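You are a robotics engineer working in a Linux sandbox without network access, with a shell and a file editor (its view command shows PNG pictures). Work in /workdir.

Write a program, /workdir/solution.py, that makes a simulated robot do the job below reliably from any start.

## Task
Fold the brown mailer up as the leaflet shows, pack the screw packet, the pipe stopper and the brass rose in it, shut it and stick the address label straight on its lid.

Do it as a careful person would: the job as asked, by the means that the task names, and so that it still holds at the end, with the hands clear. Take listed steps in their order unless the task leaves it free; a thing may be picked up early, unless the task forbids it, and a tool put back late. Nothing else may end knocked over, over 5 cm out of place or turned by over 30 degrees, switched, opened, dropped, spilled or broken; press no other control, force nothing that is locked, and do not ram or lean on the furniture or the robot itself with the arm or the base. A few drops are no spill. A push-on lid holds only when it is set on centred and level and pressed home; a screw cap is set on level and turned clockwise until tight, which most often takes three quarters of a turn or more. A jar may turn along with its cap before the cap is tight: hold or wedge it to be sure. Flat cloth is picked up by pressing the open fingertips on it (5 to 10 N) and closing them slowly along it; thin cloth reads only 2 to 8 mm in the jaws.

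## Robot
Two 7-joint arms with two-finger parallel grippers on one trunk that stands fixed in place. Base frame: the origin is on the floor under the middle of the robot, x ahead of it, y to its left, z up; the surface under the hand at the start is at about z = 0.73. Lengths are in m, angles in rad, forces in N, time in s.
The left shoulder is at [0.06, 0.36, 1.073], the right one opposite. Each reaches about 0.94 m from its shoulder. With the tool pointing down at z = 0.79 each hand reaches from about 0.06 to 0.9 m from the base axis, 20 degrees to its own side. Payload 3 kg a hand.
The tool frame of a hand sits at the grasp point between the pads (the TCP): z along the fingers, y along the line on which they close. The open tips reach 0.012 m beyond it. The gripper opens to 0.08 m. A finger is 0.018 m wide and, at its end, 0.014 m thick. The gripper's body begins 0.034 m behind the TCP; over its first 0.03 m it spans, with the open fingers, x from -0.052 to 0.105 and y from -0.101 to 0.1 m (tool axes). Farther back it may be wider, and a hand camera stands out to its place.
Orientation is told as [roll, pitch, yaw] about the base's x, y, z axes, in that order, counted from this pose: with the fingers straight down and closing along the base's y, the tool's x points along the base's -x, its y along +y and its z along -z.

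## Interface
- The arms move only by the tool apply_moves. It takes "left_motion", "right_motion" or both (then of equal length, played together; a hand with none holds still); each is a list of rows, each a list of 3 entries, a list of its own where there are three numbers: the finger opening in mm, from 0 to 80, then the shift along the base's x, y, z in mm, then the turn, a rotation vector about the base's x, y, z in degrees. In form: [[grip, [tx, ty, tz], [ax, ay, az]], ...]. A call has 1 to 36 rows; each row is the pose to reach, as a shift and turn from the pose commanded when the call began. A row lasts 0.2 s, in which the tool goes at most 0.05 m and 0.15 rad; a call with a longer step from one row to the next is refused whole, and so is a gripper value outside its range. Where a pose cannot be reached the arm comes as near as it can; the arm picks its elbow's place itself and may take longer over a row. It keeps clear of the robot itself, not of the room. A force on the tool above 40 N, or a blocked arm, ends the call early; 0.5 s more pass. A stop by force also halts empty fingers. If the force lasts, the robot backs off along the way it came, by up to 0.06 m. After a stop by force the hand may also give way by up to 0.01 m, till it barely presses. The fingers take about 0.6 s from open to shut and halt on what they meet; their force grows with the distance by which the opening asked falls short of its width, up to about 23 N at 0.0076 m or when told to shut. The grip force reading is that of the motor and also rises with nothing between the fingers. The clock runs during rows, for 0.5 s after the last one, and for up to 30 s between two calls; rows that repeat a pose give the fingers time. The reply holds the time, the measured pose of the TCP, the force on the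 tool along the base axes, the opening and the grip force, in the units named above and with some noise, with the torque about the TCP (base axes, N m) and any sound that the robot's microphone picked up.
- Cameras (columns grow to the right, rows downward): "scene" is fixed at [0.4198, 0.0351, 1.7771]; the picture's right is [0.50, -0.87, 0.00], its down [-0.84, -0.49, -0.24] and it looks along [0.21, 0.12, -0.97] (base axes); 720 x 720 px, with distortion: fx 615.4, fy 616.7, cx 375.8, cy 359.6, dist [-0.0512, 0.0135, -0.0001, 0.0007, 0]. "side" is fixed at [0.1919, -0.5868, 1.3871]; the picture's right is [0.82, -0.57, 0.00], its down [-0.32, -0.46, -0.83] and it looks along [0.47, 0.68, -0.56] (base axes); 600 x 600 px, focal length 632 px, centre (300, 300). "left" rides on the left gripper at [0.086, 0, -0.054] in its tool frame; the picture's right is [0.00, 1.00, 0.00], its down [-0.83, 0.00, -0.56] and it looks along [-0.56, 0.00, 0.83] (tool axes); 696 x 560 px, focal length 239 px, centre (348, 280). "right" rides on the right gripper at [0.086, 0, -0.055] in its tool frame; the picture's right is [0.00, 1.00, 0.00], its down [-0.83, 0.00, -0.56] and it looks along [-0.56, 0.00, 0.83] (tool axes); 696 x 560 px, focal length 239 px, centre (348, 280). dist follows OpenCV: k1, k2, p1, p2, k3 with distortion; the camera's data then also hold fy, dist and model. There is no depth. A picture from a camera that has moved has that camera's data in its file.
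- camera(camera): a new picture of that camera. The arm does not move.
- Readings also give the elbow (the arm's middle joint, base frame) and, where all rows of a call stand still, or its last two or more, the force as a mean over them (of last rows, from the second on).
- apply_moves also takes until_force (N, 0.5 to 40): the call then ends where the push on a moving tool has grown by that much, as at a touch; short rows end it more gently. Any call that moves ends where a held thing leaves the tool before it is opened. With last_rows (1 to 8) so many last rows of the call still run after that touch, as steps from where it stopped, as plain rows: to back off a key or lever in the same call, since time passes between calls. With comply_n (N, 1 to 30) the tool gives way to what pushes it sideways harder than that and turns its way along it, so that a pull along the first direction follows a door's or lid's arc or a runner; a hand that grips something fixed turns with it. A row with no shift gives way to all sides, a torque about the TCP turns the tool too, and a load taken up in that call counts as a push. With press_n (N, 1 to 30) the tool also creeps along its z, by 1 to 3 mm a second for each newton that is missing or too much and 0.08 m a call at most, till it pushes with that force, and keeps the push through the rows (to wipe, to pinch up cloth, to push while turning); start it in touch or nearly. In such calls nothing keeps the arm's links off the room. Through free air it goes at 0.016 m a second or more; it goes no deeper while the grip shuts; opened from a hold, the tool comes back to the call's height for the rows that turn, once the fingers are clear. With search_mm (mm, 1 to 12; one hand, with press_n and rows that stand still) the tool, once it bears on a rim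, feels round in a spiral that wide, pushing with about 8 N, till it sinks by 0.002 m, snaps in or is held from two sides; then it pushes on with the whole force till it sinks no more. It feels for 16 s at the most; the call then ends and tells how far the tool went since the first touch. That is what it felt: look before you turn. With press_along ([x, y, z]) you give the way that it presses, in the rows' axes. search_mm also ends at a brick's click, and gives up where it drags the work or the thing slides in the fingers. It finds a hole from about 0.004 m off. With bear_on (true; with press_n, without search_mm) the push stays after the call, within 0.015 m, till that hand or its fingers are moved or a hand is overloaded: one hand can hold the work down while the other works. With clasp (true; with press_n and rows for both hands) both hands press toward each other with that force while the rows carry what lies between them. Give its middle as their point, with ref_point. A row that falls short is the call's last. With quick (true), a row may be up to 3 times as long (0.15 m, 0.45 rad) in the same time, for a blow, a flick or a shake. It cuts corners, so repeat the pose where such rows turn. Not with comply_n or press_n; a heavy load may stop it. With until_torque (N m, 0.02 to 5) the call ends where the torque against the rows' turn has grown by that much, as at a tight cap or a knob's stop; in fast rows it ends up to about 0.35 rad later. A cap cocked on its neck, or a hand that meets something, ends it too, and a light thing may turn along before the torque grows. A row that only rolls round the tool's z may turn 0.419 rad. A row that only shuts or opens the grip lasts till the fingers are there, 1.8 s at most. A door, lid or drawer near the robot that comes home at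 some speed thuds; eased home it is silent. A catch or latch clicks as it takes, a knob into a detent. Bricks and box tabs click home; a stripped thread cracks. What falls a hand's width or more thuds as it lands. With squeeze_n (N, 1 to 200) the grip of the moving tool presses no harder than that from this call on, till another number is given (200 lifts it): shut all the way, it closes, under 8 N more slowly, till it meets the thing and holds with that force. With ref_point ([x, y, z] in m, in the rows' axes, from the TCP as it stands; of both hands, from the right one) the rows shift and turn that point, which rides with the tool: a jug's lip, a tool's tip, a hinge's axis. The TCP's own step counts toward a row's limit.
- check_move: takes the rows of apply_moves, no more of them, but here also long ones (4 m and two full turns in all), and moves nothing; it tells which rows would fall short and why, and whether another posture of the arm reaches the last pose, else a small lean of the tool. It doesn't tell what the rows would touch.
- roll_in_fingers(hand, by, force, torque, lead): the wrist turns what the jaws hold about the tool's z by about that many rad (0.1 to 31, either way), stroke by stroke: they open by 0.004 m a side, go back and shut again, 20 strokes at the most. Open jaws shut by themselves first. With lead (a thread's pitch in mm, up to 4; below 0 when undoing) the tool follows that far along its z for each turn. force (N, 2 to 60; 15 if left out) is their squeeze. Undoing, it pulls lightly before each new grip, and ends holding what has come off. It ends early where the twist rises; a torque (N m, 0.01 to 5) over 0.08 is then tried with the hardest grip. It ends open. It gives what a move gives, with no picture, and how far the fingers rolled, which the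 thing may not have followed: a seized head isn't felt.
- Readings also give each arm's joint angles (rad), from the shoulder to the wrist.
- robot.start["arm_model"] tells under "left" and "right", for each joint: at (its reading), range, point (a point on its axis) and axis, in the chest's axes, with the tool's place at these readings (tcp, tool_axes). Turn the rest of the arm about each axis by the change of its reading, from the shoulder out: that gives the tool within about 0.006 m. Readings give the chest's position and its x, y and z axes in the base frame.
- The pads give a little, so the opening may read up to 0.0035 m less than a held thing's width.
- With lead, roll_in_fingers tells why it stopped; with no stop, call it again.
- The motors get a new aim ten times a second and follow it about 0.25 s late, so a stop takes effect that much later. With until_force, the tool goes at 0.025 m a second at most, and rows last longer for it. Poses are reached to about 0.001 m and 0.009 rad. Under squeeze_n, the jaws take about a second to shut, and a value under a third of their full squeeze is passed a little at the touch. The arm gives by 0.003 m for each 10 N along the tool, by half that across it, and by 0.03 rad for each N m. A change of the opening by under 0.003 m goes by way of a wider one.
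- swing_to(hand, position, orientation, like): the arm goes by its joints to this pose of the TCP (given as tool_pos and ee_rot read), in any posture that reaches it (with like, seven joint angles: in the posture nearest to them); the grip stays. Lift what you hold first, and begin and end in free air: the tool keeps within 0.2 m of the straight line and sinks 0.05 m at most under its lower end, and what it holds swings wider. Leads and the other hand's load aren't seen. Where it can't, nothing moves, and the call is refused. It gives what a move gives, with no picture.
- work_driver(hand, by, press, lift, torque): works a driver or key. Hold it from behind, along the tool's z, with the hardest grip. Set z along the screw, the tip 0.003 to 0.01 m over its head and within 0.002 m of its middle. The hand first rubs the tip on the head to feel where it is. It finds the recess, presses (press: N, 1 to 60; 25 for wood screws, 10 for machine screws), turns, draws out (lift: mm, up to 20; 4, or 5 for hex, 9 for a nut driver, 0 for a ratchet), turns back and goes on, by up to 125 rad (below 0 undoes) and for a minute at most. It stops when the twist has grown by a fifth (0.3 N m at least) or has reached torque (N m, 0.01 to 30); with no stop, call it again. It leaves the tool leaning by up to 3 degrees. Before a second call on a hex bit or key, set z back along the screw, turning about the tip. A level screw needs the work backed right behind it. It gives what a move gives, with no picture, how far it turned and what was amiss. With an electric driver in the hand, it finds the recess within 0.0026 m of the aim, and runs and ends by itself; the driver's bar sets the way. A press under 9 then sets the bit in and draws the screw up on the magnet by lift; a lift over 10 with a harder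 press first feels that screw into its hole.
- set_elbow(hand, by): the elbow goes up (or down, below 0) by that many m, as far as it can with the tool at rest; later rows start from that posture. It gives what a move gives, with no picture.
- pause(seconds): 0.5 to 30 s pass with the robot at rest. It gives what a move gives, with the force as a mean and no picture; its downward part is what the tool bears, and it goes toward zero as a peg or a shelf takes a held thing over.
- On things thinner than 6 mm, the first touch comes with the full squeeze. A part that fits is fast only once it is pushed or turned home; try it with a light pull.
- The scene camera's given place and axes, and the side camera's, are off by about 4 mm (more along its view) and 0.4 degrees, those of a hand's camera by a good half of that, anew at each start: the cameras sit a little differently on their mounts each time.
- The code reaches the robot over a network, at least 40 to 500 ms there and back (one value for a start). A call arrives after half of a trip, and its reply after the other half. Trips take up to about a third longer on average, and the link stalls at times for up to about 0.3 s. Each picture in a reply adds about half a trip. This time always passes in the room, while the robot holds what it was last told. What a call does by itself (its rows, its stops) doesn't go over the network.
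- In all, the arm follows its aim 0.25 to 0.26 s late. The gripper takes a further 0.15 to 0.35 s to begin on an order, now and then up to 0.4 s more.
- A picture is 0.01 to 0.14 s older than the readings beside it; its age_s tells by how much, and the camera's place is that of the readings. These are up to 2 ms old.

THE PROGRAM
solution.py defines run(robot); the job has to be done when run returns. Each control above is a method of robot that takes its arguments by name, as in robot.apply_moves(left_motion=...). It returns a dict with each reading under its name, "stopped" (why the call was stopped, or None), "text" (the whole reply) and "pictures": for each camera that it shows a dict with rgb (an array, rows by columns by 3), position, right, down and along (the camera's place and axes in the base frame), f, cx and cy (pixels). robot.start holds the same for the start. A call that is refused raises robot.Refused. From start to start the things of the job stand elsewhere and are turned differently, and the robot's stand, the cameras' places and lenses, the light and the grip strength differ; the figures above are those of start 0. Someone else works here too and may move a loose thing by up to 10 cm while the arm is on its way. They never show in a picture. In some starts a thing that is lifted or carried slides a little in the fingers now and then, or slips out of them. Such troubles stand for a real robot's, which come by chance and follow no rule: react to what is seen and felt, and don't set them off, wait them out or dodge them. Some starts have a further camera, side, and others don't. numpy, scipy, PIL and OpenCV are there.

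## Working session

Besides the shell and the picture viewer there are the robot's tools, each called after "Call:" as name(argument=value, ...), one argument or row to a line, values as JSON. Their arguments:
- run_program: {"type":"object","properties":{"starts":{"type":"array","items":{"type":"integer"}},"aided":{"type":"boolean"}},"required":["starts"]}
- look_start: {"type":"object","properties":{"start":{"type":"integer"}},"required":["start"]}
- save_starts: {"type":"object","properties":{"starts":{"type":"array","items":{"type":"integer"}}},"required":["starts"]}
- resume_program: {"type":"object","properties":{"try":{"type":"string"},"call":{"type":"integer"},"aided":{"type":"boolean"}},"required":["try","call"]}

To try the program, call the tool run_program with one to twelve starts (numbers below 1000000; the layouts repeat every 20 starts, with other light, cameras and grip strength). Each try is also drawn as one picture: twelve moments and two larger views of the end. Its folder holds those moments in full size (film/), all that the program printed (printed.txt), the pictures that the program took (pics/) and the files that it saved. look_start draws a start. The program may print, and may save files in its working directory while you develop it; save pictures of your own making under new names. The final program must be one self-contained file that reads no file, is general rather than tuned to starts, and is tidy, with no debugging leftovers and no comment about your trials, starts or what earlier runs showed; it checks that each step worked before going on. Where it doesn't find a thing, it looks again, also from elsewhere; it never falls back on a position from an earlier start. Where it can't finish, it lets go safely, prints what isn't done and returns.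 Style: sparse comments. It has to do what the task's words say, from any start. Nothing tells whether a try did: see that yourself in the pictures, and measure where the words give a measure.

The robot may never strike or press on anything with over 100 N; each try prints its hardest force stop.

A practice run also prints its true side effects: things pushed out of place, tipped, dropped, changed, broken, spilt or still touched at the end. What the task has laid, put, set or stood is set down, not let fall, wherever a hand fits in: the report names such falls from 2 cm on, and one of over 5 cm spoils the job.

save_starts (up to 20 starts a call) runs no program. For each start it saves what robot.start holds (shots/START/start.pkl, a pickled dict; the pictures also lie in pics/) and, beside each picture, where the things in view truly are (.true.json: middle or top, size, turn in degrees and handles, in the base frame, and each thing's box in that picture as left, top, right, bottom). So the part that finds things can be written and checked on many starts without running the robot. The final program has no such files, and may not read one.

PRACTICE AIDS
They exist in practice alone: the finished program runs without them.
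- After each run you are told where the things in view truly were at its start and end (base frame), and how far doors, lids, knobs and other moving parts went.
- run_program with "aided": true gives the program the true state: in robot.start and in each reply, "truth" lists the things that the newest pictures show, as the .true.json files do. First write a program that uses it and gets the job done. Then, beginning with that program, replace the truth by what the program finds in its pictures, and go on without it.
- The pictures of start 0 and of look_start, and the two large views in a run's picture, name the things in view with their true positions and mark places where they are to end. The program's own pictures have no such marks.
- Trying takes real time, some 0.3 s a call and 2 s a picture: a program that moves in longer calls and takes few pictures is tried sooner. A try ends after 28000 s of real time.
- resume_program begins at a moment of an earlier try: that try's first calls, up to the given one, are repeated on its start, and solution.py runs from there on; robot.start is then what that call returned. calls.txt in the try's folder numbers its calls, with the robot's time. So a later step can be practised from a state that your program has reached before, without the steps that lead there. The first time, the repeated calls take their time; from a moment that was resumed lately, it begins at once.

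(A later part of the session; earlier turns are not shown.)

View /tmp/col.png

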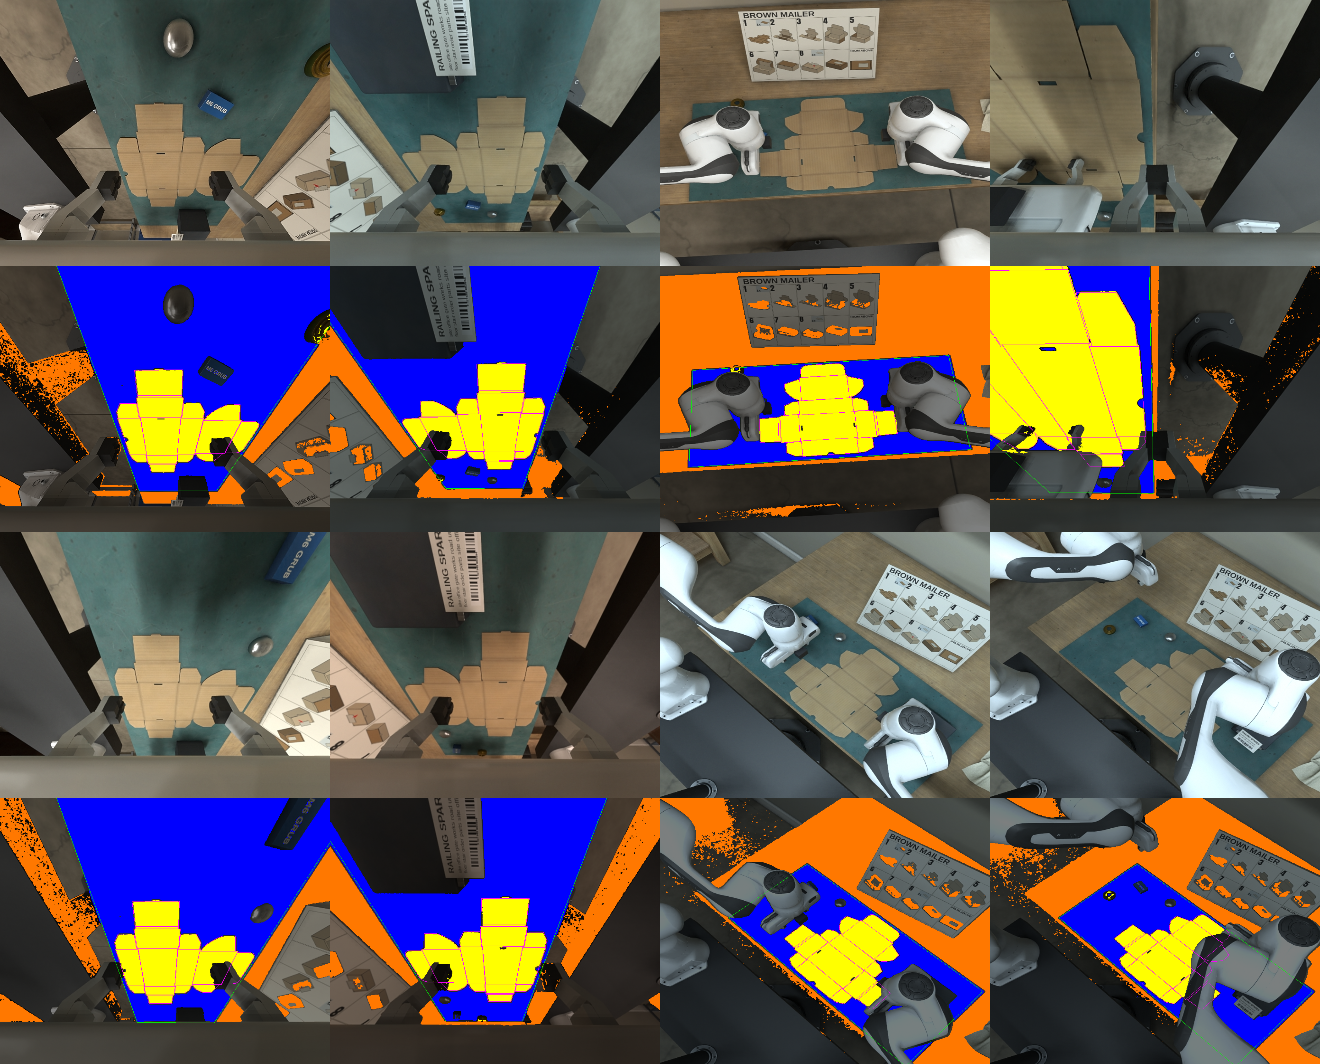

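Call:
run_program(
  starts=[172,181,184,185,186,187,188,189,190,191,192,193],
  aided=false,
)

```text
start 172: the program ran to its end; ended at 788 s after 324 calls; force stops 0; side effects: none; picture: runs/101_start172/film.png
truly, at the start (base frame, m): brown mailer middle [0.486, -0.077, 0.743], turned -90.0 degrees; screw packet middle [0.59, 0.135, 0.75], turned -26.0 degrees; brown mailer inside top [0.49, -0.077, 0.745], turned -90.0 degrees; pipe stopper middle [0.515, 0.229, 0.75], turned -46.0 degrees; brass rose middle [0.743, 0.204, 0.75], turned -23.0 degrees; address label middle [0.543, -0.376, 0.817], turned -90.0 degrees; brown mailer right wall top middle [0.487, -0.228, 0.743], turned to -0.0 degrees (shut 90.0, open 0.0); brown mailer right inner wall middle [0.488, -0.26, 0.743], turned to -0.0 degrees (shut 90.0, open 0.0); brown mailer right outer wall middle [0.487, -0.195, 0.743], turned to 0.0 degrees (shut 90.0, open 0.0); brown mailer right back ear middle [0.567, -0.184, 0.743], turned to 0.0 degrees (shut 90.0, open 0.0); label feeder middle [0.604, -0.376, 0.779], turned -90.0 degrees; brown mailer right front ear middle [0.407, -0.185, 0.743], turned to -0.0 degrees (shut 90.0, open 0.0); brown mailer right lid wing middle [0.648, -0.174, 0.743], turned to 0.0 degrees (shut 90.0, open 0.0); brown mailer back wall middle [0.567, -0.076, 0.743], turned to -0.0 degrees (shut 90.0, open 0.0); teal job board middle [0.561, -0.076, 0.736], turned -90.0 degrees; brown mailer front wall middle [0.406, -0.077, 0.743], turned to 0.0 degrees (shut 90.0, open 0.0)
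truly, at the end (base frame, m): brown mailer middle [0.504, -0.063, 0.743], turned -89.0 degrees; screw packet middle [0.531, -0.061, 0.753], turned 89.0 degrees; brown mailer inside top [0.508, -0.063, 0.745], turned -89.0 degrees; pipe stopper middle [0.493, -0.037, 0.753], turned 4.0 degrees; address label middle [0.503, -0.084, 0.802], turned -90.0 degrees; brown mailer right wall top middle [0.505, -0.148, 0.803], turned to 89.4 degrees (shut 90.0, open 0.0); brown mailer left wall top middle [0.503, 0.022, 0.803], turned to 89.3 degrees (shut 90.0, open 0.0); brown mailer right outer wall middle [0.505, -0.152, 0.773], turned to 89.5 degrees (shut 90.0, open 0.0); brown mailer right back ear middle [0.534, -0.148, 0.771], turned to 89.4 degrees (shut 90.0, open 0.0); brown mailer left outer wall middle [0.503, 0.026, 0.773], turned to 89.5 degrees (shut 90.0, open 0.0); brown mailer right lid wing middle [0.506, -0.139, 0.779], turned to 92.1 degrees (shut 90.0, open 0.0); brown mailer right inner wall middle [0.505, -0.144, 0.774], turned to 89.9 degrees (shut 90.0, open 0.0); brown mailer left back ear middle [0.531, 0.022, 0.771], turned to 89.4 degrees (shut 90.0, open 0.0); brown mailer left lid wing middle [0.505, 0.014, 0.779], turned to 90.9 degrees (shut 90.0, open 0.0); brown mailer left inner wall middle [0.503, 0.018, 0.774], turned to 90.0 degrees (shut 90.0, open 0.0); brown mailer right front ear middle [0.473, -0.148, 0.774], turned to 89.4 degrees (shut 90.0, open 0.0)
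truly, parts that move: brown mailer right wall top turns from 90 (shut) to 0 (open) degrees: -0 at the start, -0.9 to 106.2 on the way, 89.4 at the end; brown mailer right inner wall turns from 90 (shut) to 0 (open) degrees: -0 at the start, -0 to 106.8 on the way, 89.9 at the end; brown mailer right outer wall turns from 90 (shut) to 0 (open) degrees: 0 at the start, -0.4 to 90.4 on the way, 89.5 at the end; brown mailer right back ear turns from 90 (shut) to 0 (open) degrees: 0 at the start, -22.7 to 145.6 on the way, 89.4 at the end; brown mailer right front ear turns from 90 (shut) to 0 (open) degrees: -0 at the start, -27.2 to 157.4 on the way, 89.4 at the end; brown mailer right lid wing turns from 90 (shut) to 0 (open) degrees: 0 at the start, 0 to 172 on the way, 92.1 at the end; brown mailer back wall turns from 90 (shut) to 0 (open) degrees: -0 at the start, -0.1 to 146.1 on the way, 90.7 at the end; brown mailer front wall turns from 90 (shut) to 0 (open) degrees: 0 at the start, 0 to 147.9 on the way, 83.7 at the end
done

start 181: the program ran to its end; ended at 906 s after 340 calls; force stops 0; side effects: none; picture: runs/101_start181/film.png
truly, at the start (base frame, m): brown mailer middle [0.388, -0.04, 0.743], turned -90.0 degrees; screw packet middle [0.58, 0.282, 0.75], turned -101.0 degrees; brown mailer inside top [0.392, -0.04, 0.745], turned -90.0 degrees; pipe stopper middle [0.602, 0.148, 0.75], turned 93.0 degrees; brass rose middle [0.469, 0.335, 0.75], turned -179.0 degrees; address label middle [0.443, -0.34, 0.817], turned -90.0 degrees; label feeder middle [0.504, -0.34, 0.779], turned -90.0 degrees; brown mailer right back ear middle [0.468, -0.147, 0.743], turned to 0.0 degrees (shut 90.0, open 0.0); brown mailer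 right lid wing middle [0.549, -0.138, 0.743], turned to 0.0 degrees (shut 90.0, open 0.0); brown mailer right inner wall middle [0.388, -0.223, 0.743], turned to -0.0 degrees (shut 90.0, open 0.0); brown mailer right wall top middle [0.388, -0.191, 0.743], turned to -0.0 degrees (shut 90.0, open 0.0); brown mailer right outer wall middle [0.388, -0.158, 0.743], turned to 0.0 degrees (shut 90.0, open 0.0); brown mailer back wall middle [0.469, -0.04, 0.743], turned to -0.0 degrees (shut 90.0, open 0.0); brown mailer lid middle [0.548, -0.04, 0.743], turned to -0.0 degrees (shut 90.0, open 0.0); teal job board middle [0.463, -0.04, 0.736], turned -90.0 degrees; brown mailer tuck flap middle [0.624, -0.04, 0.743], turned to -0.0 degrees (shut 90.0, open 0.0)
truly, at the end (base frame, m): brown mailer middle [0.458, -0.028, 0.743], turned -91.0 degrees; screw packet middle [0.487, -0.029, 0.753], turned -91.0 degrees; brown mailer inside top [0.462, -0.028, 0.745], turned -91.0 degrees; pipe stopper middle [0.443, -0.001, 0.753], turned 122.0 degrees; brass rose middle [0.445, -0.058, 0.753], turned -130.0 degrees; address label middle [0.456, -0.049, 0.802], turned -90.0 degrees; brown mailer left wall top middle [0.459, 0.058, 0.803], turned to 88.7 degrees (shut 90.0, open 0.0); brown mailer right wall top middle [0.457, -0.113, 0.803], turned to 89.4 degrees (shut 90.0, open 0.0); label feeder middle [0.504, -0.34, 0.779], turned -90.0 degrees; brown mailer left outer wall middle [0.459, 0.061, 0.773], turned to 89.5 degrees (shut 90.0, open 0.0); brown mailer right outer wall middle [0.457, -0.116, 0.773], turned to 89.5 degrees (shut 90.0, open 0.0); brown mailer left back ear middle [0.487, 0.057, 0.771], turned to 89.4 degrees (shut 90.0, open 0.0); brown mailer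 left lid wing middle [0.46, 0.048, 0.779], turned to 92.1 degrees (shut 90.0, open 0.0); brown mailer left inner wall middle [0.459, 0.054, 0.774], turned to 90.6 degrees (shut 90.0, open 0.0); brown mailer right back ear middle [0.485, -0.113, 0.771], turned to 89.4 degrees (shut 90.0, open 0.0); brown mailer right lid wing middle [0.458, -0.105, 0.779], turned to 89.8 degrees (shut 90.0, open 0.0)
truly, parts that move: brown mailer right back ear turns from 90 (shut) to 0 (open) degrees: 0 at the start, -24.5 to 149.3 on the way, 89.4 at the end; brown mailer right lid wing turns from 90 (shut) to 0 (open) degrees: 0 at the start, 0 to 168.3 on the way, 89.8 at the end; brown mailer right inner wall turns from 90 (shut) to 0 (open) degrees: -0 at the start, -0 to 109.3 on the way, 89.9 at the end; brown mailer right wall top turns from 90 (shut) to 0 (open) degrees: -0 at the start, -1 to 105.1 on the way, 89.4 at the end; brown mailer right outer wall turns from 90 (shut) to 0 (open) degrees: 0 at the start, -0.2 to 90.3 on the way, 89.5 at the end; brown mailer back wall turns from 90 (shut) to 0 (open) degrees: -0 at the start, -0.1 to 146.7 on the way, 90.9 at the end; brown mailer lid turns from 90 (shut) to 0 (open) degrees: -0 at the start, -1 to 91.7 on the way, 91.7 at the end; brown mailer tuck flap turns from 90 (shut) to 0 (open) degrees: -0 at the start, -0 to 111.2 on the way, 87.6 at the end
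done

start 184: the program ran to its end; ended at 857 s after 358 calls; force stops 0; side effects: none; picture: runs/101_start184/film.png
truly, at the start (base frame, m): brown mailer middle [0.538, -0.04, 0.743], turned -90.0 degrees; screw packet middle [0.724, 0.279, 0.75], turned 75.0 degrees; brown mailer inside top [0.542, -0.04, 0.745], turned -90.0 degrees; pipe stopper middle [0.741, 0.197, 0.75], turned 131.0 degrees; brass rose middle [0.54, 0.261, 0.75], turned -79.0 degrees; address label middle [0.593, -0.34, 0.817], turned -90.0 degrees; brown mailer right wall top middle [0.538, -0.191, 0.743], turned to -0.0 degrees (shut 90.0, open 0.0); brown mailer right inner wall middle [0.538, -0.223, 0.743], turned to -0.0 degrees (shut 90.0, open 0.0); brown mailer right outer wall middle [0.538, -0.158, 0.743], turned to 0.0 degrees (shut 90.0, open 0.0); brown mailer right front ear middle [0.458, -0.147, 0.743], turned to -0.0 degrees (shut 90.0, open 0.0); brown mailer right back ear middle [0.618, -0.147, 0.743], turned to 0.0 degrees (shut 90.0, open 0.0); label feeder middle [0.654, -0.34, 0.779], turned -90.0 degrees; brown mailer left inner wall middle [0.538, 0.143, 0.743], turned to -0.0 degrees (shut 90.0, open 0.0); brown mailer front wall middle [0.457, -0.04, 0.743], turned to 0.0 degrees (shut 90.0, open 0.0); brown mailer left wall top middle [0.538, 0.111, 0.743], turned to -0.0 degrees (shut 90.0, open 0.0); brown mailer back wall middle [0.619, -0.04, 0.743], turned to -0.0 degrees (shut 90.0, open 0.0)
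truly, at the end (base frame, m): brown mailer middle [0.52, -0.028, 0.743], turned -89.0 degrees; screw packet middle [0.546, -0.029, 0.753], turned -82.0 degrees; brown mailer inside top [0.524, -0.028, 0.745], turned -89.0 degrees; pipe stopper middle [0.504, -0.002, 0.753], turned -179.0 degrees; brass rose middle [0.508, -0.057, 0.753], turned -31.0 degrees; address label middle [0.521, -0.048, 0.802], turned -89.0 degrees; brown mailer right wall top middle [0.522, -0.113, 0.803], turned to 88.4 degrees (shut 90.0, open 0.0); brown mailer left wall top middle [0.518, 0.057, 0.803], turned to 86.2 degrees (shut 90.0, open 0.0); brown mailer right outer wall middle [0.522, -0.116, 0.773], turned to 89.5 degrees (shut 90.0, open 0.0); brown mailer right back ear middle [0.55, -0.112, 0.771], turned to 89.5 degrees (shut 90.0, open 0.0); brown mailer left outer wall middle [0.517, 0.061, 0.773], turned to 89.5 degrees (shut 90.0, open 0.0); brown mailer right lid wing middle [0.523, -0.104, 0.779], turned to 91.5 degrees (shut 90.0, open 0.0); brown mailer right inner wall middle [0.522, -0.109, 0.774], turned to 90.9 degrees (shut 90.0, open 0.0); brown mailer left back ear middle [0.546, 0.058, 0.771], turned to 89.5 degrees (shut 90.0, open 0.0); brown mailer left lid wing middle [0.519, 0.05, 0.779], turned to 89.1 degrees (shut 90.0, open 0.0); brown mailer left inner wall middle [0.518, 0.054, 0.774], turned to 93.1 degrees (shut 90.0, open 0.0)
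truly, parts that move: brown mailer right wall top turns from 90 (shut) to 0 (open) degrees: -0 at the start, -0.9 to 109.8 on the way, 88.4 at the end; brown mailer right inner wall turns from 90 (shut) to 0 (open) degrees: -0 at the start, -0.6 to 111 on the way, 90.9 at the end; brown mailer right outer wall turns from 90 (shut) to 0 (open) degrees: 0 at the start, -0.7 to 90.4 on the way, 89.5 at the end; brown mailer right front ear turns from 90 (shut) to 0 (open) degrees: -0 at the start, -20.9 to 157.9 on the way, 89.4 at the end; brown mailer right back ear turns from 90 (shut) to 0 (open) degrees: 0 at the start, -25.1 to 147.1 on the way, 89.5 at the end; brown mailer left inner wall turns from 90 (shut) to 0 (open) degrees: -0 at the start, -4.2 to 128.8 on the way, 93.1 at the end; brown mailer front wall turns from 90 (shut) to 0 (open) degrees: 0 at the start, 0 to 145.6 on the way, 83.4 at the end; brown mailer left wall top turns from 90 (shut) to 0 (open) degrees: -0 at the start, -0.8 to 89.7 on the way, 86.2 at the end
trying again: stopped in row 10 (left hand): the held thing left the tool; the commanded pose is now the measured one
done

start 185: the program ran to its end; ended at 795 s after 324 calls; force stops 0; side effects: none; picture: runs/101_start185/film.png
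truly, at the start (base frame, m): brown mailer middle [0.491, -0.04, 0.743], turned -90.0 degrees; screw packet middle [0.659, 0.13, 0.75], turned 81.0 degrees; brown mailer inside top [0.495, -0.04, 0.745], turned -90.0 degrees; pipe stopper middle [0.449, 0.264, 0.75], turned 6.0 degrees; brass rose middle [0.59, 0.155, 0.75], turned -108.0 degrees; address label middle [0.546, -0.34, 0.817], turned -90.0 degrees; brown mailer left inner wall middle [0.491, 0.143, 0.743], turned to -0.0 degrees (shut 90.0, open 0.0); brown mailer left wall top middle [0.491, 0.111, 0.743], turned to -0.0 degrees (shut 90.0, open 0.0); brown mailer left back ear middle [0.57, 0.068, 0.743], turned to 0.0 degrees (shut 90.0, open 0.0); brown mailer left outer wall middle [0.491, 0.078, 0.743], turned to 0.0 degrees (shut 90.0, open 0.0); brown mailer left lid wing middle [0.651, 0.059, 0.743], turned to 0.0 degrees (shut 90.0, open 0.0); brown mailer right outer wall middle [0.491, -0.158, 0.743], turned to 0.0 degrees (shut 90.0, open 0.0); brown mailer right wall top middle [0.491, -0.19, 0.743], turned to -0.0 degrees (shut 90.0, open 0.0); brown mailer right inner wall middle [0.491, -0.222, 0.743], turned to -0.0 degrees (shut 90.0, open 0.0); brown mailer right front ear middle [0.411, -0.147, 0.743], turned to -0.0 degrees (shut 90.0, open 0.0); brown mailer right back ear middle [0.57, -0.147, 0.743], turned to 0.0 degrees (shut 90.0, open 0.0)
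truly, at the end (base frame, m): brown mailer middle [0.512, -0.032, 0.743], turned -89.0 degrees; screw packet middle [0.539, -0.032, 0.753], turned -91.0 degrees; brown mailer inside top [0.516, -0.032, 0.745], turned -89.0 degrees; pipe stopper middle [0.497, -0.006, 0.753], turned 56.0 degrees; brass rose middle [0.497, -0.06, 0.753], turned 62.0 degrees; address label middle [0.509, -0.054, 0.802], turned -90.0 degrees; brown mailer right wall top middle [0.513, -0.117, 0.803], turned to 88.0 degrees (shut 90.0, open 0.0); brown mailer left wall top middle [0.511, 0.053, 0.803], turned to 89.7 degrees (shut 90.0, open 0.0); brown mailer right outer wall middle [0.513, -0.121, 0.773], turned to 89.5 degrees (shut 90.0, open 0.0); brown mailer right back ear middle [0.541, -0.117, 0.771], turned to 89.4 degrees (shut 90.0, open 0.0); brown mailer right lid wing middle [0.514, -0.11, 0.779], turned to 89.0 degrees (shut 90.0, open 0.0); brown mailer right inner wall middle [0.513, -0.114, 0.774], turned to 91.3 degrees (shut 90.0, open 0.0); brown mailer left outer wall middle [0.511, 0.056, 0.773], turned to 89.5 degrees (shut 90.0, open 0.0); brown mailer right front ear middle [0.481, -0.118, 0.774], turned to 89.4 degrees (shut 90.0, open 0.0); brown mailer left back ear middle [0.539, 0.053, 0.771], turned to 89.4 degrees (shut 90.0, open 0.0); brown mailer left lid wing middle [0.512, 0.045, 0.779], turned to 89.0 degrees (shut 90.0, open 0.0)
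truly, parts that move: brown mailer left inner wall turns from 90 (shut) to 0 (open) degrees: -0 at the start, -6.6 to 109.5 on the way, 89.6 at the end; brown mailer left wall top turns from 90 (shut) to 0 (open) degrees: -0 at the start, -0.8 to 111.6 on the way, 89.7 at the end; brown mailer left back ear turns from 90 (shut) to 0 (open) degrees: 0 at the start, -23.2 to 146.5 on the way, 89.4 at the end; brown mailer left outer wall turns from 90 (shut) to 0 (open) degrees: 0 at the start, -0.4 to 90.4 on the way, 89.5 at the end; brown mailer left lid wing turns from 90 (shut) to 0 (open) degrees: 0 at the start, 0 to 170 on the way, 89 at the end; brown mailer right outer wall turns from 90 (shut) to 0 (open) degrees: 0 at the start, -0.2 to 90.5 on the way, 89.5 at the end; brown mailer right wall top turns from 90 (shut) to 0 (open) degrees: -0 at the start, -0.9 to 90.2 on the way, 88 at the end; brown mailer right inner wall turns from 90 (shut) to 0 (open) degrees: -0 at the start, -3.6 to 130.6 on the way, 91.3 at the end
done

start 186: the program ran to its end; ended at 888 s after 344 calls; force stops 0; side effects: none; picture: runs/101_start186/film.png
truly, at the start (base frame, m): brown mailer middle [0.488, 0.06, 0.743], turned -90.0 degrees; screw packet middle [0.6, 0.247, 0.75], turned 53.0 degrees; brown mailer inside top [0.492, 0.06, 0.745], turned -90.0 degrees; pipe stopper middle [0.542, 0.409, 0.75], turned -90.0 degrees; brass rose middle [0.61, 0.332, 0.75], turned 151.0 degrees; address label middle [0.543, -0.24, 0.817], turned -90.0 degrees; label feeder middle [0.604, -0.24, 0.779], turned -90.0 degrees; brown mailer left inner wall middle [0.488, 0.243, 0.743], turned to -0.0 degrees (shut 90.0, open 0.0); brown mailer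 left wall top middle [0.488, 0.211, 0.743], turned to -0.0 degrees (shut 90.0, open 0.0); brown mailer right lid wing middle [0.649, -0.038, 0.743], turned to 0.0 degrees (shut 90.0, open 0.0); brown mailer right back ear middle [0.568, -0.047, 0.743], turned to 0.0 degrees (shut 90.0, open 0.0); brown mailer left outer wall middle [0.488, 0.178, 0.743], turned to 0.0 degrees (shut 90.0, open 0.0); brown mailer left front ear middle [0.408, 0.168, 0.743], turned to -0.0 degrees (shut 90.0, open 0.0); brown mailer right inner wall middle [0.488, -0.123, 0.743], turned to -0.0 degrees (shut 90.0, open 0.0); brown mailer right wall top middle [0.488, -0.091, 0.743], turned to -0.0 degrees (shut 90.0, open 0.0); brown mailer left back ear middle [0.568, 0.168, 0.743], turned to 0.0 degrees (shut 90.0, open 0.0)
truly, at the end (base frame, m): brown mailer middle [0.482, 0.071, 0.743], turned -91.0 degrees; screw packet middle [0.51, 0.073, 0.753], turned 88.0 degrees; brown mailer inside top [0.486, 0.071, 0.745], turned -91.0 degrees; pipe stopper middle [0.469, 0.099, 0.753], turned -42.0 degrees; brass rose middle [0.469, 0.045, 0.753], turned -151.0 degrees; address label middle [0.479, 0.05, 0.802], turned -90.0 degrees; brown mailer right wall top middle [0.481, -0.014, 0.803], turned to 89.5 degrees (shut 90.0, open 0.0); brown mailer left wall top middle [0.483, 0.157, 0.803], turned to 88.4 degrees (shut 90.0, open 0.0); brown mailer right outer wall middle [0.481, -0.017, 0.773], turned to 89.5 degrees (shut 90.0, open 0.0); brown mailer left outer wall middle [0.483, 0.16, 0.773], turned to 89.5 degrees (shut 90.0, open 0.0); brown mailer right back ear middle [0.51, -0.014, 0.771], turned to 89.4 degrees (shut 90.0, open 0.0); brown mailer right inner wall middle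 [0.481, -0.01, 0.774], turned to 89.8 degrees (shut 90.0, open 0.0); brown mailer right lid wing middle [0.483, -0.004, 0.779], turned to 93.7 degrees (shut 90.0, open 0.0); brown mailer left back ear middle [0.512, 0.156, 0.771], turned to 89.4 degrees (shut 90.0, open 0.0); brown mailer left inner wall middle [0.483, 0.153, 0.774], turned to 90.9 degrees (shut 90.0, open 0.0); brown mailer left lid wing middle [0.485, 0.147, 0.779], turned to 92.2 degrees (shut 90.0, open 0.0)
truly, parts that move: brown mailer left inner wall turns from 90 (shut) to 0 (open) degrees: -0 at the start, -9.4 to 108.9 on the way, 90.9 at the end; brown mailer left wall top turns from 90 (shut) to 0 (open) degrees: -0 at the start, -0.8 to 104.6 on the way, 88.4 at the end; brown mailer right lid wing turns from 90 (shut) to 0 (open) degrees: 0 at the start, 0 to 169.4 on the way, 93.7 at the end; brown mailer right back ear turns from 90 (shut) to 0 (open) degrees: 0 at the start, -22.9 to 148.7 on the way, 89.4 at the end; brown mailer left outer wall turns from 90 (shut) to 0 (open) degrees: 0 at the start, -0.5 to 90.4 on the way, 89.5 at the end; brown mailer left front ear turns from 90 (shut) to 0 (open) degrees: -0 at the start, -24.6 to 156.5 on the way, 89.4 at the end; brown mailer right inner wall turns from 90 (shut) to 0 (open) degrees: -0 at the start, -0 to 110.6 on the way, 89.8 at the end; brown mailer right wall top turns from 90 (shut) to 0 (open) degrees: -0 at the start, -0.9 to 106.8 on the way, 89.5 at the end
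done

start 187: the program ran to its end; ended at 842 s after 331 calls; force stops 0; side effects: none; picture: runs/101_start187/film.png
truly, at the start (base frame, m): brown mailer middle [0.488, -0.04, 0.743], turned -90.0 degrees; screw packet middle [0.705, 0.31, 0.75], turned 72.0 degrees; brown mailer inside top [0.492, -0.04, 0.745], turned -90.0 degrees; pipe stopper middle [0.501, 0.304, 0.75], turned 102.0 degrees; brass rose middle [0.595, 0.252, 0.75], turned -63.0 degrees; address label middle [0.543, -0.34, 0.817], turned -90.0 degrees; label feeder middle [0.604, -0.34, 0.779], turned -90.0 degrees; brown mailer right back ear middle [0.568, -0.147, 0.743], turned to 0.0 degrees (shut 90.0, open 0.0); brown mailer right lid wing middle [0.649, -0.138, 0.743], turned to 0.0 degrees (shut 90.0, open 0.0); brown mailer right wall top middle [0.488, -0.191, 0.743], turned to -0.0 degrees (shut 90.0, open 0.0); brown mailer right inner wall middle [0.488, -0.223, 0.743], turned to -0.0 degrees (shut 90.0, open 0.0); brown mailer right outer wall middle [0.488, -0.158, 0.743], turned to 0.0 degrees (shut 90.0, open 0.0); brown mailer back wall middle [0.569, -0.04, 0.743], turned to -0.0 degrees (shut 90.0, open 0.0); brown mailer lid middle [0.648, -0.04, 0.743], turned to -0.0 degrees (shut 90.0, open 0.0); teal job board middle [0.563, -0.04, 0.736], turned -90.0 degrees; brown mailer right front ear middle [0.408, -0.147, 0.743], turned to -0.0 degrees (shut 90.0, open 0.0)
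truly, at the end (base frame, m): brown mailer middle [0.509, -0.025, 0.743], turned -86.0 degrees; screw packet middle [0.538, -0.023, 0.753], turned 94.0 degrees; brown mailer inside top [0.513, -0.025, 0.745], turned -86.0 degrees; pipe stopper middle [0.495, 0.002, 0.753], turned 154.0 degrees; brass rose middle [0.499, -0.05, 0.753], turned -9.0 degrees; address label middle [0.506, -0.048, 0.802], turned -87.0 degrees; brown mailer right wall top middle [0.514, -0.11, 0.803], turned to 88.9 degrees (shut 90.0, open 0.0); brown mailer left wall top middle [0.503, 0.06, 0.803], turned to 84.7 degrees (shut 90.0, open 0.0); brown mailer right outer wall middle [0.514, -0.113, 0.773], turned to 89.5 degrees (shut 90.0, open 0.0); brown mailer right back ear middle [0.542, -0.108, 0.771], turned to 89.4 degrees (shut 90.0, open 0.0); brown mailer left outer wall middle [0.503, 0.063, 0.773], turned to 89.5 degrees (shut 90.0, open 0.0); brown mailer right inner wall middle [0.514, -0.106, 0.774], turned to 90.4 degrees (shut 90.0, open 0.0); brown mailer right lid wing middle [0.515, -0.101, 0.779], turned to 92.6 degrees (shut 90.0, open 0.0); brown mailer left back ear middle [0.532, 0.062, 0.771], turned to 89.5 degrees (shut 90.0, open 0.0); brown mailer left lid wing middle [0.505, 0.052, 0.779], turned to 89.6 degrees (shut 90.0, open 0.0); brown mailer left inner wall middle [0.504, 0.056, 0.774], turned to 94.6 degrees (shut 90.0, open 0.0)
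truly, parts that move: brown mailer right back ear turns from 90 (shut) to 0 (open) degrees: 0 at the start, -13.1 to 149.2 on the way, 89.4 at the end; brown mailer right lid wing turns from 90 (shut) to 0 (open) degrees: 0 at the start, 0 to 172 on the way, 92.6 at the end; brown mailer right wall top turns from 90 (shut) to 0 (open) degrees: -0 at the start, -0.9 to 103.8 on the way, 88.9 at the end; brown mailer right inner wall turns from 90 (shut) to 0 (open) degrees: -0 at the start, -0 to 109.7 on the way, 90.4 at the end; brown mailer right outer wall turns from 90 (shut) to 0 (open) degrees: 0 at the start, -1.2 to 90.4 on the way, 89.5 at the end; brown mailer back wall turns from 90 (shut) to 0 (open) degrees: -0 at the start, -0.1 to 142.4 on the way, 91.2 at the end; brown mailer lid turns from 90 (shut) to 0 (open) degrees: -0 at the start, -0 to 91.5 on the way, 91.5 at the end; brown mailer right front ear turns from 90 (shut) to 0 (open) degrees: -0 at the start, -24.4 to 156.3 on the way, 89.4 at the end
done

start 188: the program ran to its end; ended at 818 s after 331 calls; force stops 0; side effects: none; picture: runs/101_start188/film.png
truly, at the start (base frame, m): brown mailer middle [0.438, -0.04, 0.743], turned -90.0 degrees; screw packet middle [0.523, 0.224, 0.75], turned -109.0 degrees; brown mailer inside top [0.442, -0.04, 0.745], turned -90.0 degrees; pipe stopper middle [0.415, 0.3, 0.75], turned -7.0 degrees; brass rose middle [0.649, 0.3, 0.75], turned -109.0 degrees; address label middle [0.493, -0.34, 0.817], turned -90.0 degrees; label feeder middle [0.554, -0.34, 0.779], turned -90.0 degrees; brown mailer right lid wing middle [0.599, -0.138, 0.743], turned to 0.0 degrees (shut 90.0, open 0.0); brown mailer left inner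 wall middle [0.438, 0.143, 0.743], turned to -0.0 degrees (shut 90.0, open 0.0); brown mailer right back ear middle [0.518, -0.147, 0.743], turned to 0.0 degrees (shut 90.0, open 0.0); brown mailer left wall top middle [0.438, 0.111, 0.743], turned to -0.0 degrees (shut 90.0, open 0.0); brown mailer left outer wall middle [0.438, 0.078, 0.743], turned to 0.0 degrees (shut 90.0, open 0.0); brown mailer lid middle [0.598, -0.04, 0.743], turned to -0.0 degrees (shut 90.0, open 0.0); brown mailer left back ear middle [0.518, 0.067, 0.743], turned to 0.0 degrees (shut 90.0, open 0.0); brown mailer right inner wall middle [0.438, -0.223, 0.743], turned to -0.0 degrees (shut 90.0, open 0.0); brown mailer right wall top middle [0.438, -0.191, 0.743], turned to -0.0 degrees (shut 90.0, open 0.0)
truly, at the end (base frame, m): brown mailer middle [0.461, -0.029, 0.743], turned -90.0 degrees; screw packet middle [0.491, -0.028, 0.753], turned -89.0 degrees; brown mailer inside top [0.465, -0.029, 0.745], turned -90.0 degrees; pipe stopper middle [0.448, -0.001, 0.753], turned 42.0 degrees; brass rose middle [0.45, -0.058, 0.753], turned -62.0 degrees; address label middle [0.459, -0.05, 0.802], turned -91.0 degrees; brown mailer right wall top middle [0.462, -0.114, 0.803], turned to 87.7 degrees (shut 90.0, open 0.0); brown mailer left wall top middle [0.461, 0.057, 0.803], turned to 84.2 degrees (shut 90.0, open 0.0); brown mailer right outer wall middle [0.462, -0.117, 0.773], turned to 89.5 degrees (shut 90.0, open 0.0); brown mailer right back ear middle [0.49, -0.114, 0.771], turned to 89.4 degrees (shut 90.0, open 0.0); brown mailer right lid wing middle [0.463, -0.105, 0.779], turned to 91.7 degrees (shut 90.0, open 0.0); brown mailer right inner wall middle [0.462, -0.11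, 0.774], turned to 91.6 degrees (shut 90.0, open 0.0); brown mailer left outer wall middle [0.461, 0.06, 0.773], turned to 89.6 degrees (shut 90.0, open 0.0); brown mailer left back ear middle [0.489, 0.057, 0.771], turned to 89.5 degrees (shut 90.0, open 0.0); brown mailer right front ear middle [0.43, -0.114, 0.774], turned to 89.4 degrees (shut 90.0, open 0.0); brown mailer left inner wall middle [0.461, 0.053, 0.775], turned to 95.1 degrees (shut 90.0, open 0.0)
truly, parts that move: brown mailer right lid wing turns from 90 (shut) to 0 (open) degrees: 0 at the start, 0 to 171 on the way, 91.7 at the end; brown mailer left inner wall turns from 90 (shut) to 0 (open) degrees: -0 at the start, -1.6 to 130.1 on the way, 95.1 at the end; brown mailer right back ear turns from 90 (shut) to 0 (open) degrees: 0 at the start, -22.8 to 151.7 on the way, 89.4 at the end; brown mailer left wall top turns from 90 (shut) to 0 (open) degrees: -0 at the start, -0.9 to 88.4 on the way, 84.2 at the end; brown mailer left outer wall turns from 90 (shut) to 0 (open) degrees: 0 at the start, -0.3 to 90.5 on the way, 89.6 at the end; brown mailer lid turns from 90 (shut) to 0 (open) degrees: -0 at the start, -0.7 to 91.5 on the way, 91.5 at the end; brown mailer left back ear turns from 90 (shut) to 0 (open) degrees: 0 at the start, -22.8 to 149.1 on the way, 89.5 at the end; brown mailer right inner wall turns from 90 (shut) to 0 (open) degrees: -0 at the start, -0 to 109.4 on the way, 91.6 at the end
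done

start 189: the program ran to its end; ended at 865 s after 351 calls; force stops 0; side effects: none; picture: runs/101_start189/film.png
truly, at the start (base frame, m): brown mailer middle [0.538, -0.04, 0.743], turned -90.0 degrees; screw packet middle [0.719, 0.276, 0.75], turned -99.0 degrees; brown mailer inside top [0.542, -0.04, 0.745], turned -90.0 degrees; pipe stopper middle [0.598, 0.325, 0.75], turned -112.0 degrees; brass rose middle [0.5, 0.285, 0.75], turned 38.0 degrees; address label middle [0.593, -0.34, 0.817], turned -90.0 degrees; brown mailer right front ear middle [0.458, -0.147, 0.743], turned to -0.0 degrees (shut 90.0, open 0.0); brown mailer right outer wall middle [0.538, -0.158, 0.743], turned to 0.0 degrees (shut 90.0, open 0.0); brown mailer right wall top middle [0.538, -0.191, 0.743], turned to -0.0 degrees (shut 90.0, open 0.0); brown mailer right inner wall middle [0.538, -0.223, 0.743], turned to -0.0 degrees (shut 90.0, open 0.0); brown mailer right back ear middle [0.618, -0.147, 0.743], turned to 0.0 degrees (shut 90.0, open 0.0); brown mailer front wall middle [0.457, -0.04, 0.743], turned to 0.0 degrees (shut 90.0, open 0.0); brown mailer back wall middle [0.619, -0.04, 0.743], turned to -0.0 degrees (shut 90.0, open 0.0); teal job board middle [0.613, -0.04, 0.736], turned -90.0 degrees; brown mailer right lid wing middle [0.699, -0.138, 0.743], turned to 0.0 degrees (shut 90.0, open 0.0); label feeder middle [0.654, -0.34, 0.779], turned -90.0 degrees
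truly, at the end (base frame, m): brown mailer middle [0.536, -0.025, 0.743], turned -86.0 degrees; screw packet middle [0.566, -0.021, 0.753], turned 92.0 degrees; brown mailer inside top [0.54, -0.025, 0.745], turned -86.0 degrees; pipe stopper middle [0.524, 0.003, 0.753], turned -60.0 degrees; brass rose middle [0.527, -0.06, 0.753], turned 93.0 degrees; address label middle [0.535, -0.047, 0.802], turned -87.0 degrees; brown mailer right wall top middle [0.542, -0.11, 0.803], turned to 88.3 degrees (shut 90.0, open 0.0); brown mailer left wall top middle [0.531, 0.06, 0.803], turned to 85.9 degrees (shut 90.0, open 0.0); brown mailer right outer wall middle [0.542, -0.114, 0.773], turned to 89.5 degrees (shut 90.0, open 0.0); brown mailer right back ear middle [0.57, -0.109, 0.771], turned to 89.4 degrees (shut 90.0, open 0.0); brown mailer right lid wing middle [0.543, -0.102, 0.779], turned to 90.3 degrees (shut 90.0, open 0.0); brown mailer right inner wall middle [0.542, -0.107, 0.774], turned to 91.0 degrees (shut 90.0, open 0.0); brown mailer left outer wall middle [0.531, 0.063, 0.773], turned to 89.5 degrees (shut 90.0, open 0.0); brown mailer right front ear middle [0.51, -0.112, 0.774], turned to 89.4 degrees (shut 90.0, open 0.0); brown mailer left back ear middle [0.56, 0.061, 0.771], turned to 89.4 degrees (shut 90.0, open 0.0); brown mailer left inner wall middle [0.531, 0.056, 0.774], turned to 93.4 degrees (shut 90.0, open 0.0)
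truly, parts that move: brown mailer right front ear turns from 90 (shut) to 0 (open) degrees: -0 at the start, -26.3 to 158.3 on the way, 89.4 at the end; brown mailer right outer wall turns from 90 (shut) to 0 (open) degrees: 0 at the start, -0.4 to 90.4 on the way, 89.5 at the end; brown mailer right wall top turns from 90 (shut) to 0 (open) degrees: -0 at the start, -0.9 to 102.9 on the way, 88.3 at the end; brown mailer right inner wall turns from 90 (shut) to 0 (open) degrees: -0 at the start, -0 to 111.1 on the way, 91 at the end; brown mailer right back ear turns from 90 (shut) to 0 (open) degrees: 0 at the start, -21.6 to 149.2 on the way, 89.4 at the end; brown mailer front wall turns from 90 (shut) to 0 (open) degrees: 0 at the start, 0 to 147.6 on the way, 83.4 at the end; brown mailer back wall turns from 90 (shut) to 0 (open) degrees: -0 at the start, -0.1 to 145.7 on the way, 90.9 at the end; brown mailer right lid wing turns from 90 (shut) to 0 (open) degrees: 0 at the start, 0 to 172 on the way, 90.3 at the end
done

start 190: the program ran to its end; ended at 891 s after 326 calls; force stops 0; side effects: none; picture: runs/101_start190/film.png
truly, at the start (base frame, m): brown mailer middle [0.488, 0.01, 0.743], turned -90.0 degrees; screw packet middle [0.753, 0.315, 0.75], turned -5.0 degrees; brown mailer inside top [0.492, 0.01, 0.745], turned -90.0 degrees; pipe stopper middle [0.421, 0.323, 0.75], turned -71.0 degrees; brass rose middle [0.544, 0.34, 0.75], turned 174.0 degrees; address label middle [0.543, -0.29, 0.817], turned -90.0 degrees; brown mailer right outer wall middle [0.488, -0.108, 0.743], turned to 0.0 degrees (shut 90.0, open 0.0); brown mailer right wall top middle [0.488, -0.141, 0.743], turned to -0.0 degrees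 (shut 90.0, open 0.0); brown mailer right front ear middle [0.408, -0.097, 0.743], turned to -0.0 degrees (shut 90.0, open 0.0); brown mailer right back ear middle [0.568, -0.097, 0.743], turned to 0.0 degrees (shut 90.0, open 0.0); brown mailer front wall middle [0.407, 0.01, 0.743], turned to 0.0 degrees (shut 90.0, open 0.0); brown mailer right inner wall middle [0.488, -0.173, 0.743], turned to -0.0 degrees (shut 90.0, open 0.0); brown mailer back wall middle [0.569, 0.01, 0.743], turned to -0.0 degrees (shut 90.0, open 0.0); teal job board middle [0.563, 0.01, 0.736], turned -90.0 degrees; brown mailer right lid wing middle [0.649, -0.088, 0.743], turned to 0.0 degrees (shut 90.0, open 0.0); brown mailer lid middle [0.648, 0.01, 0.743], turned to -0.0 degrees (shut 90.0, open 0.0)
truly, at the end (base frame, m): brown mailer middle [0.506, 0.022, 0.743], turned -88.0 degrees; screw packet middle [0.533, 0.022, 0.753], turned 95.0 degrees; brown mailer inside top [0.51, 0.022, 0.745], turned -88.0 degrees; pipe stopper middle [0.491, 0.048, 0.753], turned -20.0 degrees; brass rose middle [0.493, -0.006, 0.753], turned -135.0 degrees; address label middle [0.504, 0.001, 0.802], turned -89.0 degrees; brown mailer right wall top middle [0.509, -0.063, 0.803], turned to 88.3 degrees (shut 90.0, open 0.0); brown mailer left wall top middle [0.503, 0.107, 0.803], turned to 86.2 degrees (shut 90.0, open 0.0); brown mailer right outer wall middle [0.509, -0.067, 0.773], turned to 89.5 degrees (shut 90.0, open 0.0); brown mailer right back ear middle [0.537, -0.062, 0.771], turned to 89.4 degrees (shut 90.0, open 0.0); brown mailer right lid wing middle [0.51, -0.055, 0.779], turned to 90.8 degrees (shut 90.0, open 0.0); brown mailer right inner wall middle [0.509, -0.059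, 0.774], turned to 91.0 degrees (shut 90.0, open 0.0); brown mailer left outer wall middle [0.503, 0.11, 0.773], turned to 89.5 degrees (shut 90.0, open 0.0); brown mailer right front ear middle [0.476, -0.064, 0.774], turned to 89.4 degrees (shut 90.0, open 0.0); brown mailer left back ear middle [0.531, 0.108, 0.771], turned to 89.4 degrees (shut 90.0, open 0.0); brown mailer left lid wing middle [0.505, 0.099, 0.779], turned to 89.1 degrees (shut 90.0, open 0.0)
truly, parts that move: brown mailer right outer wall turns from 90 (shut) to 0 (open) degrees: 0 at the start, -0.7 to 90.4 on the way, 89.5 at the end; brown mailer right wall top turns from 90 (shut) to 0 (open) degrees: -0 at the start, -0.9 to 106 on the way, 88.3 at the end; brown mailer right front ear turns from 90 (shut) to 0 (open) degrees: -0 at the start, -27.8 to 157 on the way, 89.4 at the end; brown mailer right back ear turns from 90 (shut) to 0 (open) degrees: 0 at the start, -23.5 to 149.6 on the way, 89.4 at the end; brown mailer front wall turns from 90 (shut) to 0 (open) degrees: 0 at the start, 0 to 148.4 on the way, 83.4 at the end; brown mailer right inner wall turns from 90 (shut) to 0 (open) degrees: -0 at the start, -0 to 110 on the way, 91 at the end; brown mailer back wall turns from 90 (shut) to 0 (open) degrees: -0 at the start, -0.1 to 146.4 on the way, 90.8 at the end; brown mailer right lid wing turns from 90 (shut) to 0 (open) degrees: 0 at the start, 0 to 170.5 on the way, 90.8 at the end
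done

start 191: the program ran to its end; ended at 873 s after 358 calls; force stops 1, the hardest at 40 N; side effects: none; picture: runs/101_start191/film.png
truly, at the start (base frame, m): brown mailer middle [0.443, -0.021, 0.743], turned -82.0 degrees; screw packet middle [0.692, 0.189, 0.75], turned -159.0 degrees; brown mailer inside top [0.447, -0.02, 0.745], turned -82.0 degrees; pipe stopper middle [0.531, 0.294, 0.75], turned 165.0 degrees; brass rose middle [0.606, 0.294, 0.75], turned -167.0 degrees; address label middle [0.496, -0.386, 0.817], turned -90.0 degrees; brown mailer right back ear middle [0.536, -0.117, 0.743], turned to 0.0 degrees (shut 90.0, open 0.0); brown mailer right outer wall middle [0.458, -0.138, 0.743], turned to 0.0 degrees (shut 90.0, open 0.0); brown mailer right wall top middle [0.463, -0.17, 0.743], turned to -0.0 degrees (shut 90.0, open 0.0); brown mailer right inner wall middle [0.467, -0.202, 0.743], turned to -0.0 degrees (shut 90.0, open 0.0); teal job board middle [0.514, -0.086, 0.736], turned -90.0 degrees; brown mailer right lid wing middle [0.615, -0.097, 0.743], turned to 0.0 degrees (shut 90.0, open 0.0); brown mailer back wall middle [0.523, -0.01, 0.743], turned to -0.0 degrees (shut 90.0, open 0.0); brown mailer right front ear middle [0.378, -0.138, 0.743], turned to -0.0 degrees (shut 90.0, open 0.0); brown mailer lid middle [0.602, 0.001, 0.743], turned to -0.0 degrees (shut 90.0, open 0.0); label feeder middle [0.557, -0.386, 0.779], turned -90.0 degrees
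truly, at the end (base frame, m): brown mailer middle [0.465, -0.076, 0.743], turned -89.0 degrees; screw packet middle [0.493, -0.075, 0.753], turned -88.0 degrees; brown mailer inside top [0.469, -0.076, 0.745], turned -89.0 degrees; pipe stopper middle [0.453, -0.049, 0.753], turned -145.0 degrees; brass rose middle [0.453, -0.102, 0.753], turned -138.0 degrees; address label middle [0.464, -0.098, 0.802], turned -89.0 degrees; brown mailer right wall top middle [0.466, -0.161, 0.803], turned to 89.4 degrees (shut 90.0, open 0.0); brown mailer left wall top middle [0.464, 0.009, 0.803], turned to 88.4 degrees (shut 90.0, open 0.0); brown mailer right outer wall middle [0.466, -0.164, 0.773], turned to 89.5 degrees (shut 90.0, open 0.0); brown mailer left outer wall middle [0.464, 0.013, 0.773], turned to 89.5 degrees (shut 90.0, open 0.0); brown mailer right back ear middle [0.495, -0.161, 0.771], turned to 89.4 degrees (shut 90.0, open 0.0); brown mailer right lid wing middle [0.467, -0.152, 0.779], turned to 91.3 degrees (shut 90.0, open 0.0); brown mailer right inner wall middle [0.466, -0.157, 0.774], turned to 89.9 degrees (shut 90.0, open 0.0); brown mailer left back ear middle [0.493, 0.009, 0.771], turned to 89.4 degrees (shut 90.0, open 0.0); brown mailer left lid wing middle [0.466, 0.001, 0.779], turned to 89.0 degrees (shut 90.0, open 0.0); brown mailer left inner wall middle [0.464, 0.005, 0.774], turned to 90.9 degrees (shut 90.0, open 0.0)
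truly, parts that move: brown mailer right back ear turns from 90 (shut) to 0 (open) degrees: 0 at the start, -21.8 to 151.4 on the way, 89.4 at the end; brown mailer right outer wall turns from 90 (shut) to 0 (open) degrees: 0 at the start, -0.2 to 90.3 on the way, 89.5 at the end; brown mailer right wall top turns from 90 (shut) to 0 (open) degrees: -0 at the start, -0.9 to 108 on the way, 89.4 at the end; brown mailer right inner wall turns from 90 (shut) to 0 (open) degrees: -0 at the start, -0 to 111.4 on the way, 89.9 at the end; brown mailer right lid wing turns from 90 (shut) to 0 (open) degrees: 0 at the start, 0 to 172 on the way, 91.3 at the end; brown mailer back wall turns from 90 (shut) to 0 (open) degrees: -0 at the start, -0.1 to 145.8 on the way, 90.9 at the end; brown mailer right front ear turns from 90 (shut) to 0 (open) degrees: -0 at the start, -27.8 to 154.2 on the way, 89.4 at the end; brown mailer lid turns from 90 (shut) to 0 (open) degrees: -0 at the start, -1.4 to 91.8 on the way, 91.8 at the end
trying again: stopped in row 7 (right hand): the force on the tool passed its limit at 40 N (the readings are from after the stop); the commanded pose is now the measured one
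done

start 192: the program ran to its end; ended at 953 s after 380 calls; force stops 0; side effects: none; picture: runs/101_start192/film.png
truly, at the start (base frame, m): brown mailer middle [0.486, -0.077, 0.743], turned -90.0 degrees; screw packet middle [0.59, 0.135, 0.75], turned -26.0 degrees; brown mailer inside top [0.49, -0.077, 0.745], turned -90.0 degrees; pipe stopper middle [0.515, 0.229, 0.75], turned -46.0 degrees; brass rose middle [0.743, 0.204, 0.75], turned -23.0 degrees; address label middle [0.543, -0.376, 0.817], turned -90.0 degrees; brown mailer right back ear middle [0.567, -0.184, 0.743], turned to 0.0 degrees (shut 90.0, open 0.0); label feeder middle [0.604, -0.376, 0.779], turned -90.0 degrees; brown mailer right wall top middle [0.487, -0.228, 0.743], turned to -0.0 degrees (shut 90.0, open 0.0); brown mailer right inner wall middle [0.488, -0.26, 0.743], turned to -0.0 degrees (shut 90.0, open 0.0); brown mailer right outer wall middle [0.487, -0.195, 0.743], turned to 0.0 degrees (shut 90.0, open 0.0); brown mailer right lid wing middle [0.648, -0.174, 0.743], turned to 0.0 degrees (shut 90.0, open 0.0); brown mailer left inner wall middle [0.485, 0.106, 0.743], turned to -0.0 degrees (shut 90.0, open 0.0); brown mailer right front ear middle [0.407, -0.185, 0.743], turned to -0.0 degrees (shut 90.0, open 0.0); brown mailer back wall middle [0.567, -0.076, 0.743], turned to -0.0 degrees (shut 90.0, open 0.0); brown mailer left wall top middle [0.485, 0.074, 0.743], turned to -0.0 degrees (shut 90.0, open 0.0)
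truly, at the end (base frame, m): brown mailer middle [0.509, -0.064, 0.743], turned -88.0 degrees; screw packet middle [0.536, -0.063, 0.753], turned 91.0 degrees; brown mailer inside top [0.513, -0.064, 0.745], turned -88.0 degrees; pipe stopper middle [0.495, -0.037, 0.753], turned 4.0 degrees; brass rose middle [0.498, -0.095, 0.753], turned 25.0 degrees; address label middle [0.507, -0.085, 0.802], turned -89.0 degrees; brown mailer right wall top middle [0.511, -0.149, 0.803], turned to 90.0 degrees (shut 90.0, open 0.0); brown mailer left wall top middle [0.506, 0.021, 0.803], turned to 87.7 degrees (shut 90.0, open 0.0); brown mailer right outer wall middle [0.511, -0.153, 0.773], turned to 89.5 degrees (shut 90.0, open 0.0); brown mailer right back ear middle [0.539, -0.148, 0.771], turned to 89.5 degrees (shut 90.0, open 0.0); brown mailer right lid wing middle [0.512, -0.141, 0.779], turned to 91.5 degrees (shut 90.0, open 0.0); brown mailer right inner wall middle [0.511, -0.146, 0.774], turned to 89.3 degrees (shut 90.0, open 0.0); brown mailer left outer wall middle [0.506, 0.024, 0.773], turned to 89.5 degrees (shut 90.0, open 0.0); brown mailer left back ear middle [0.535, 0.022, 0.771], turned to 89.5 degrees (shut 90.0, open 0.0); brown mailer right front ear middle [0.479, -0.15, 0.774], turned to 89.4 degrees (shut 90.0, open 0.0); brown mailer left inner wall middle [0.506, 0.017, 0.774], turned to 91.6 degrees (shut 90.0, open 0.0)
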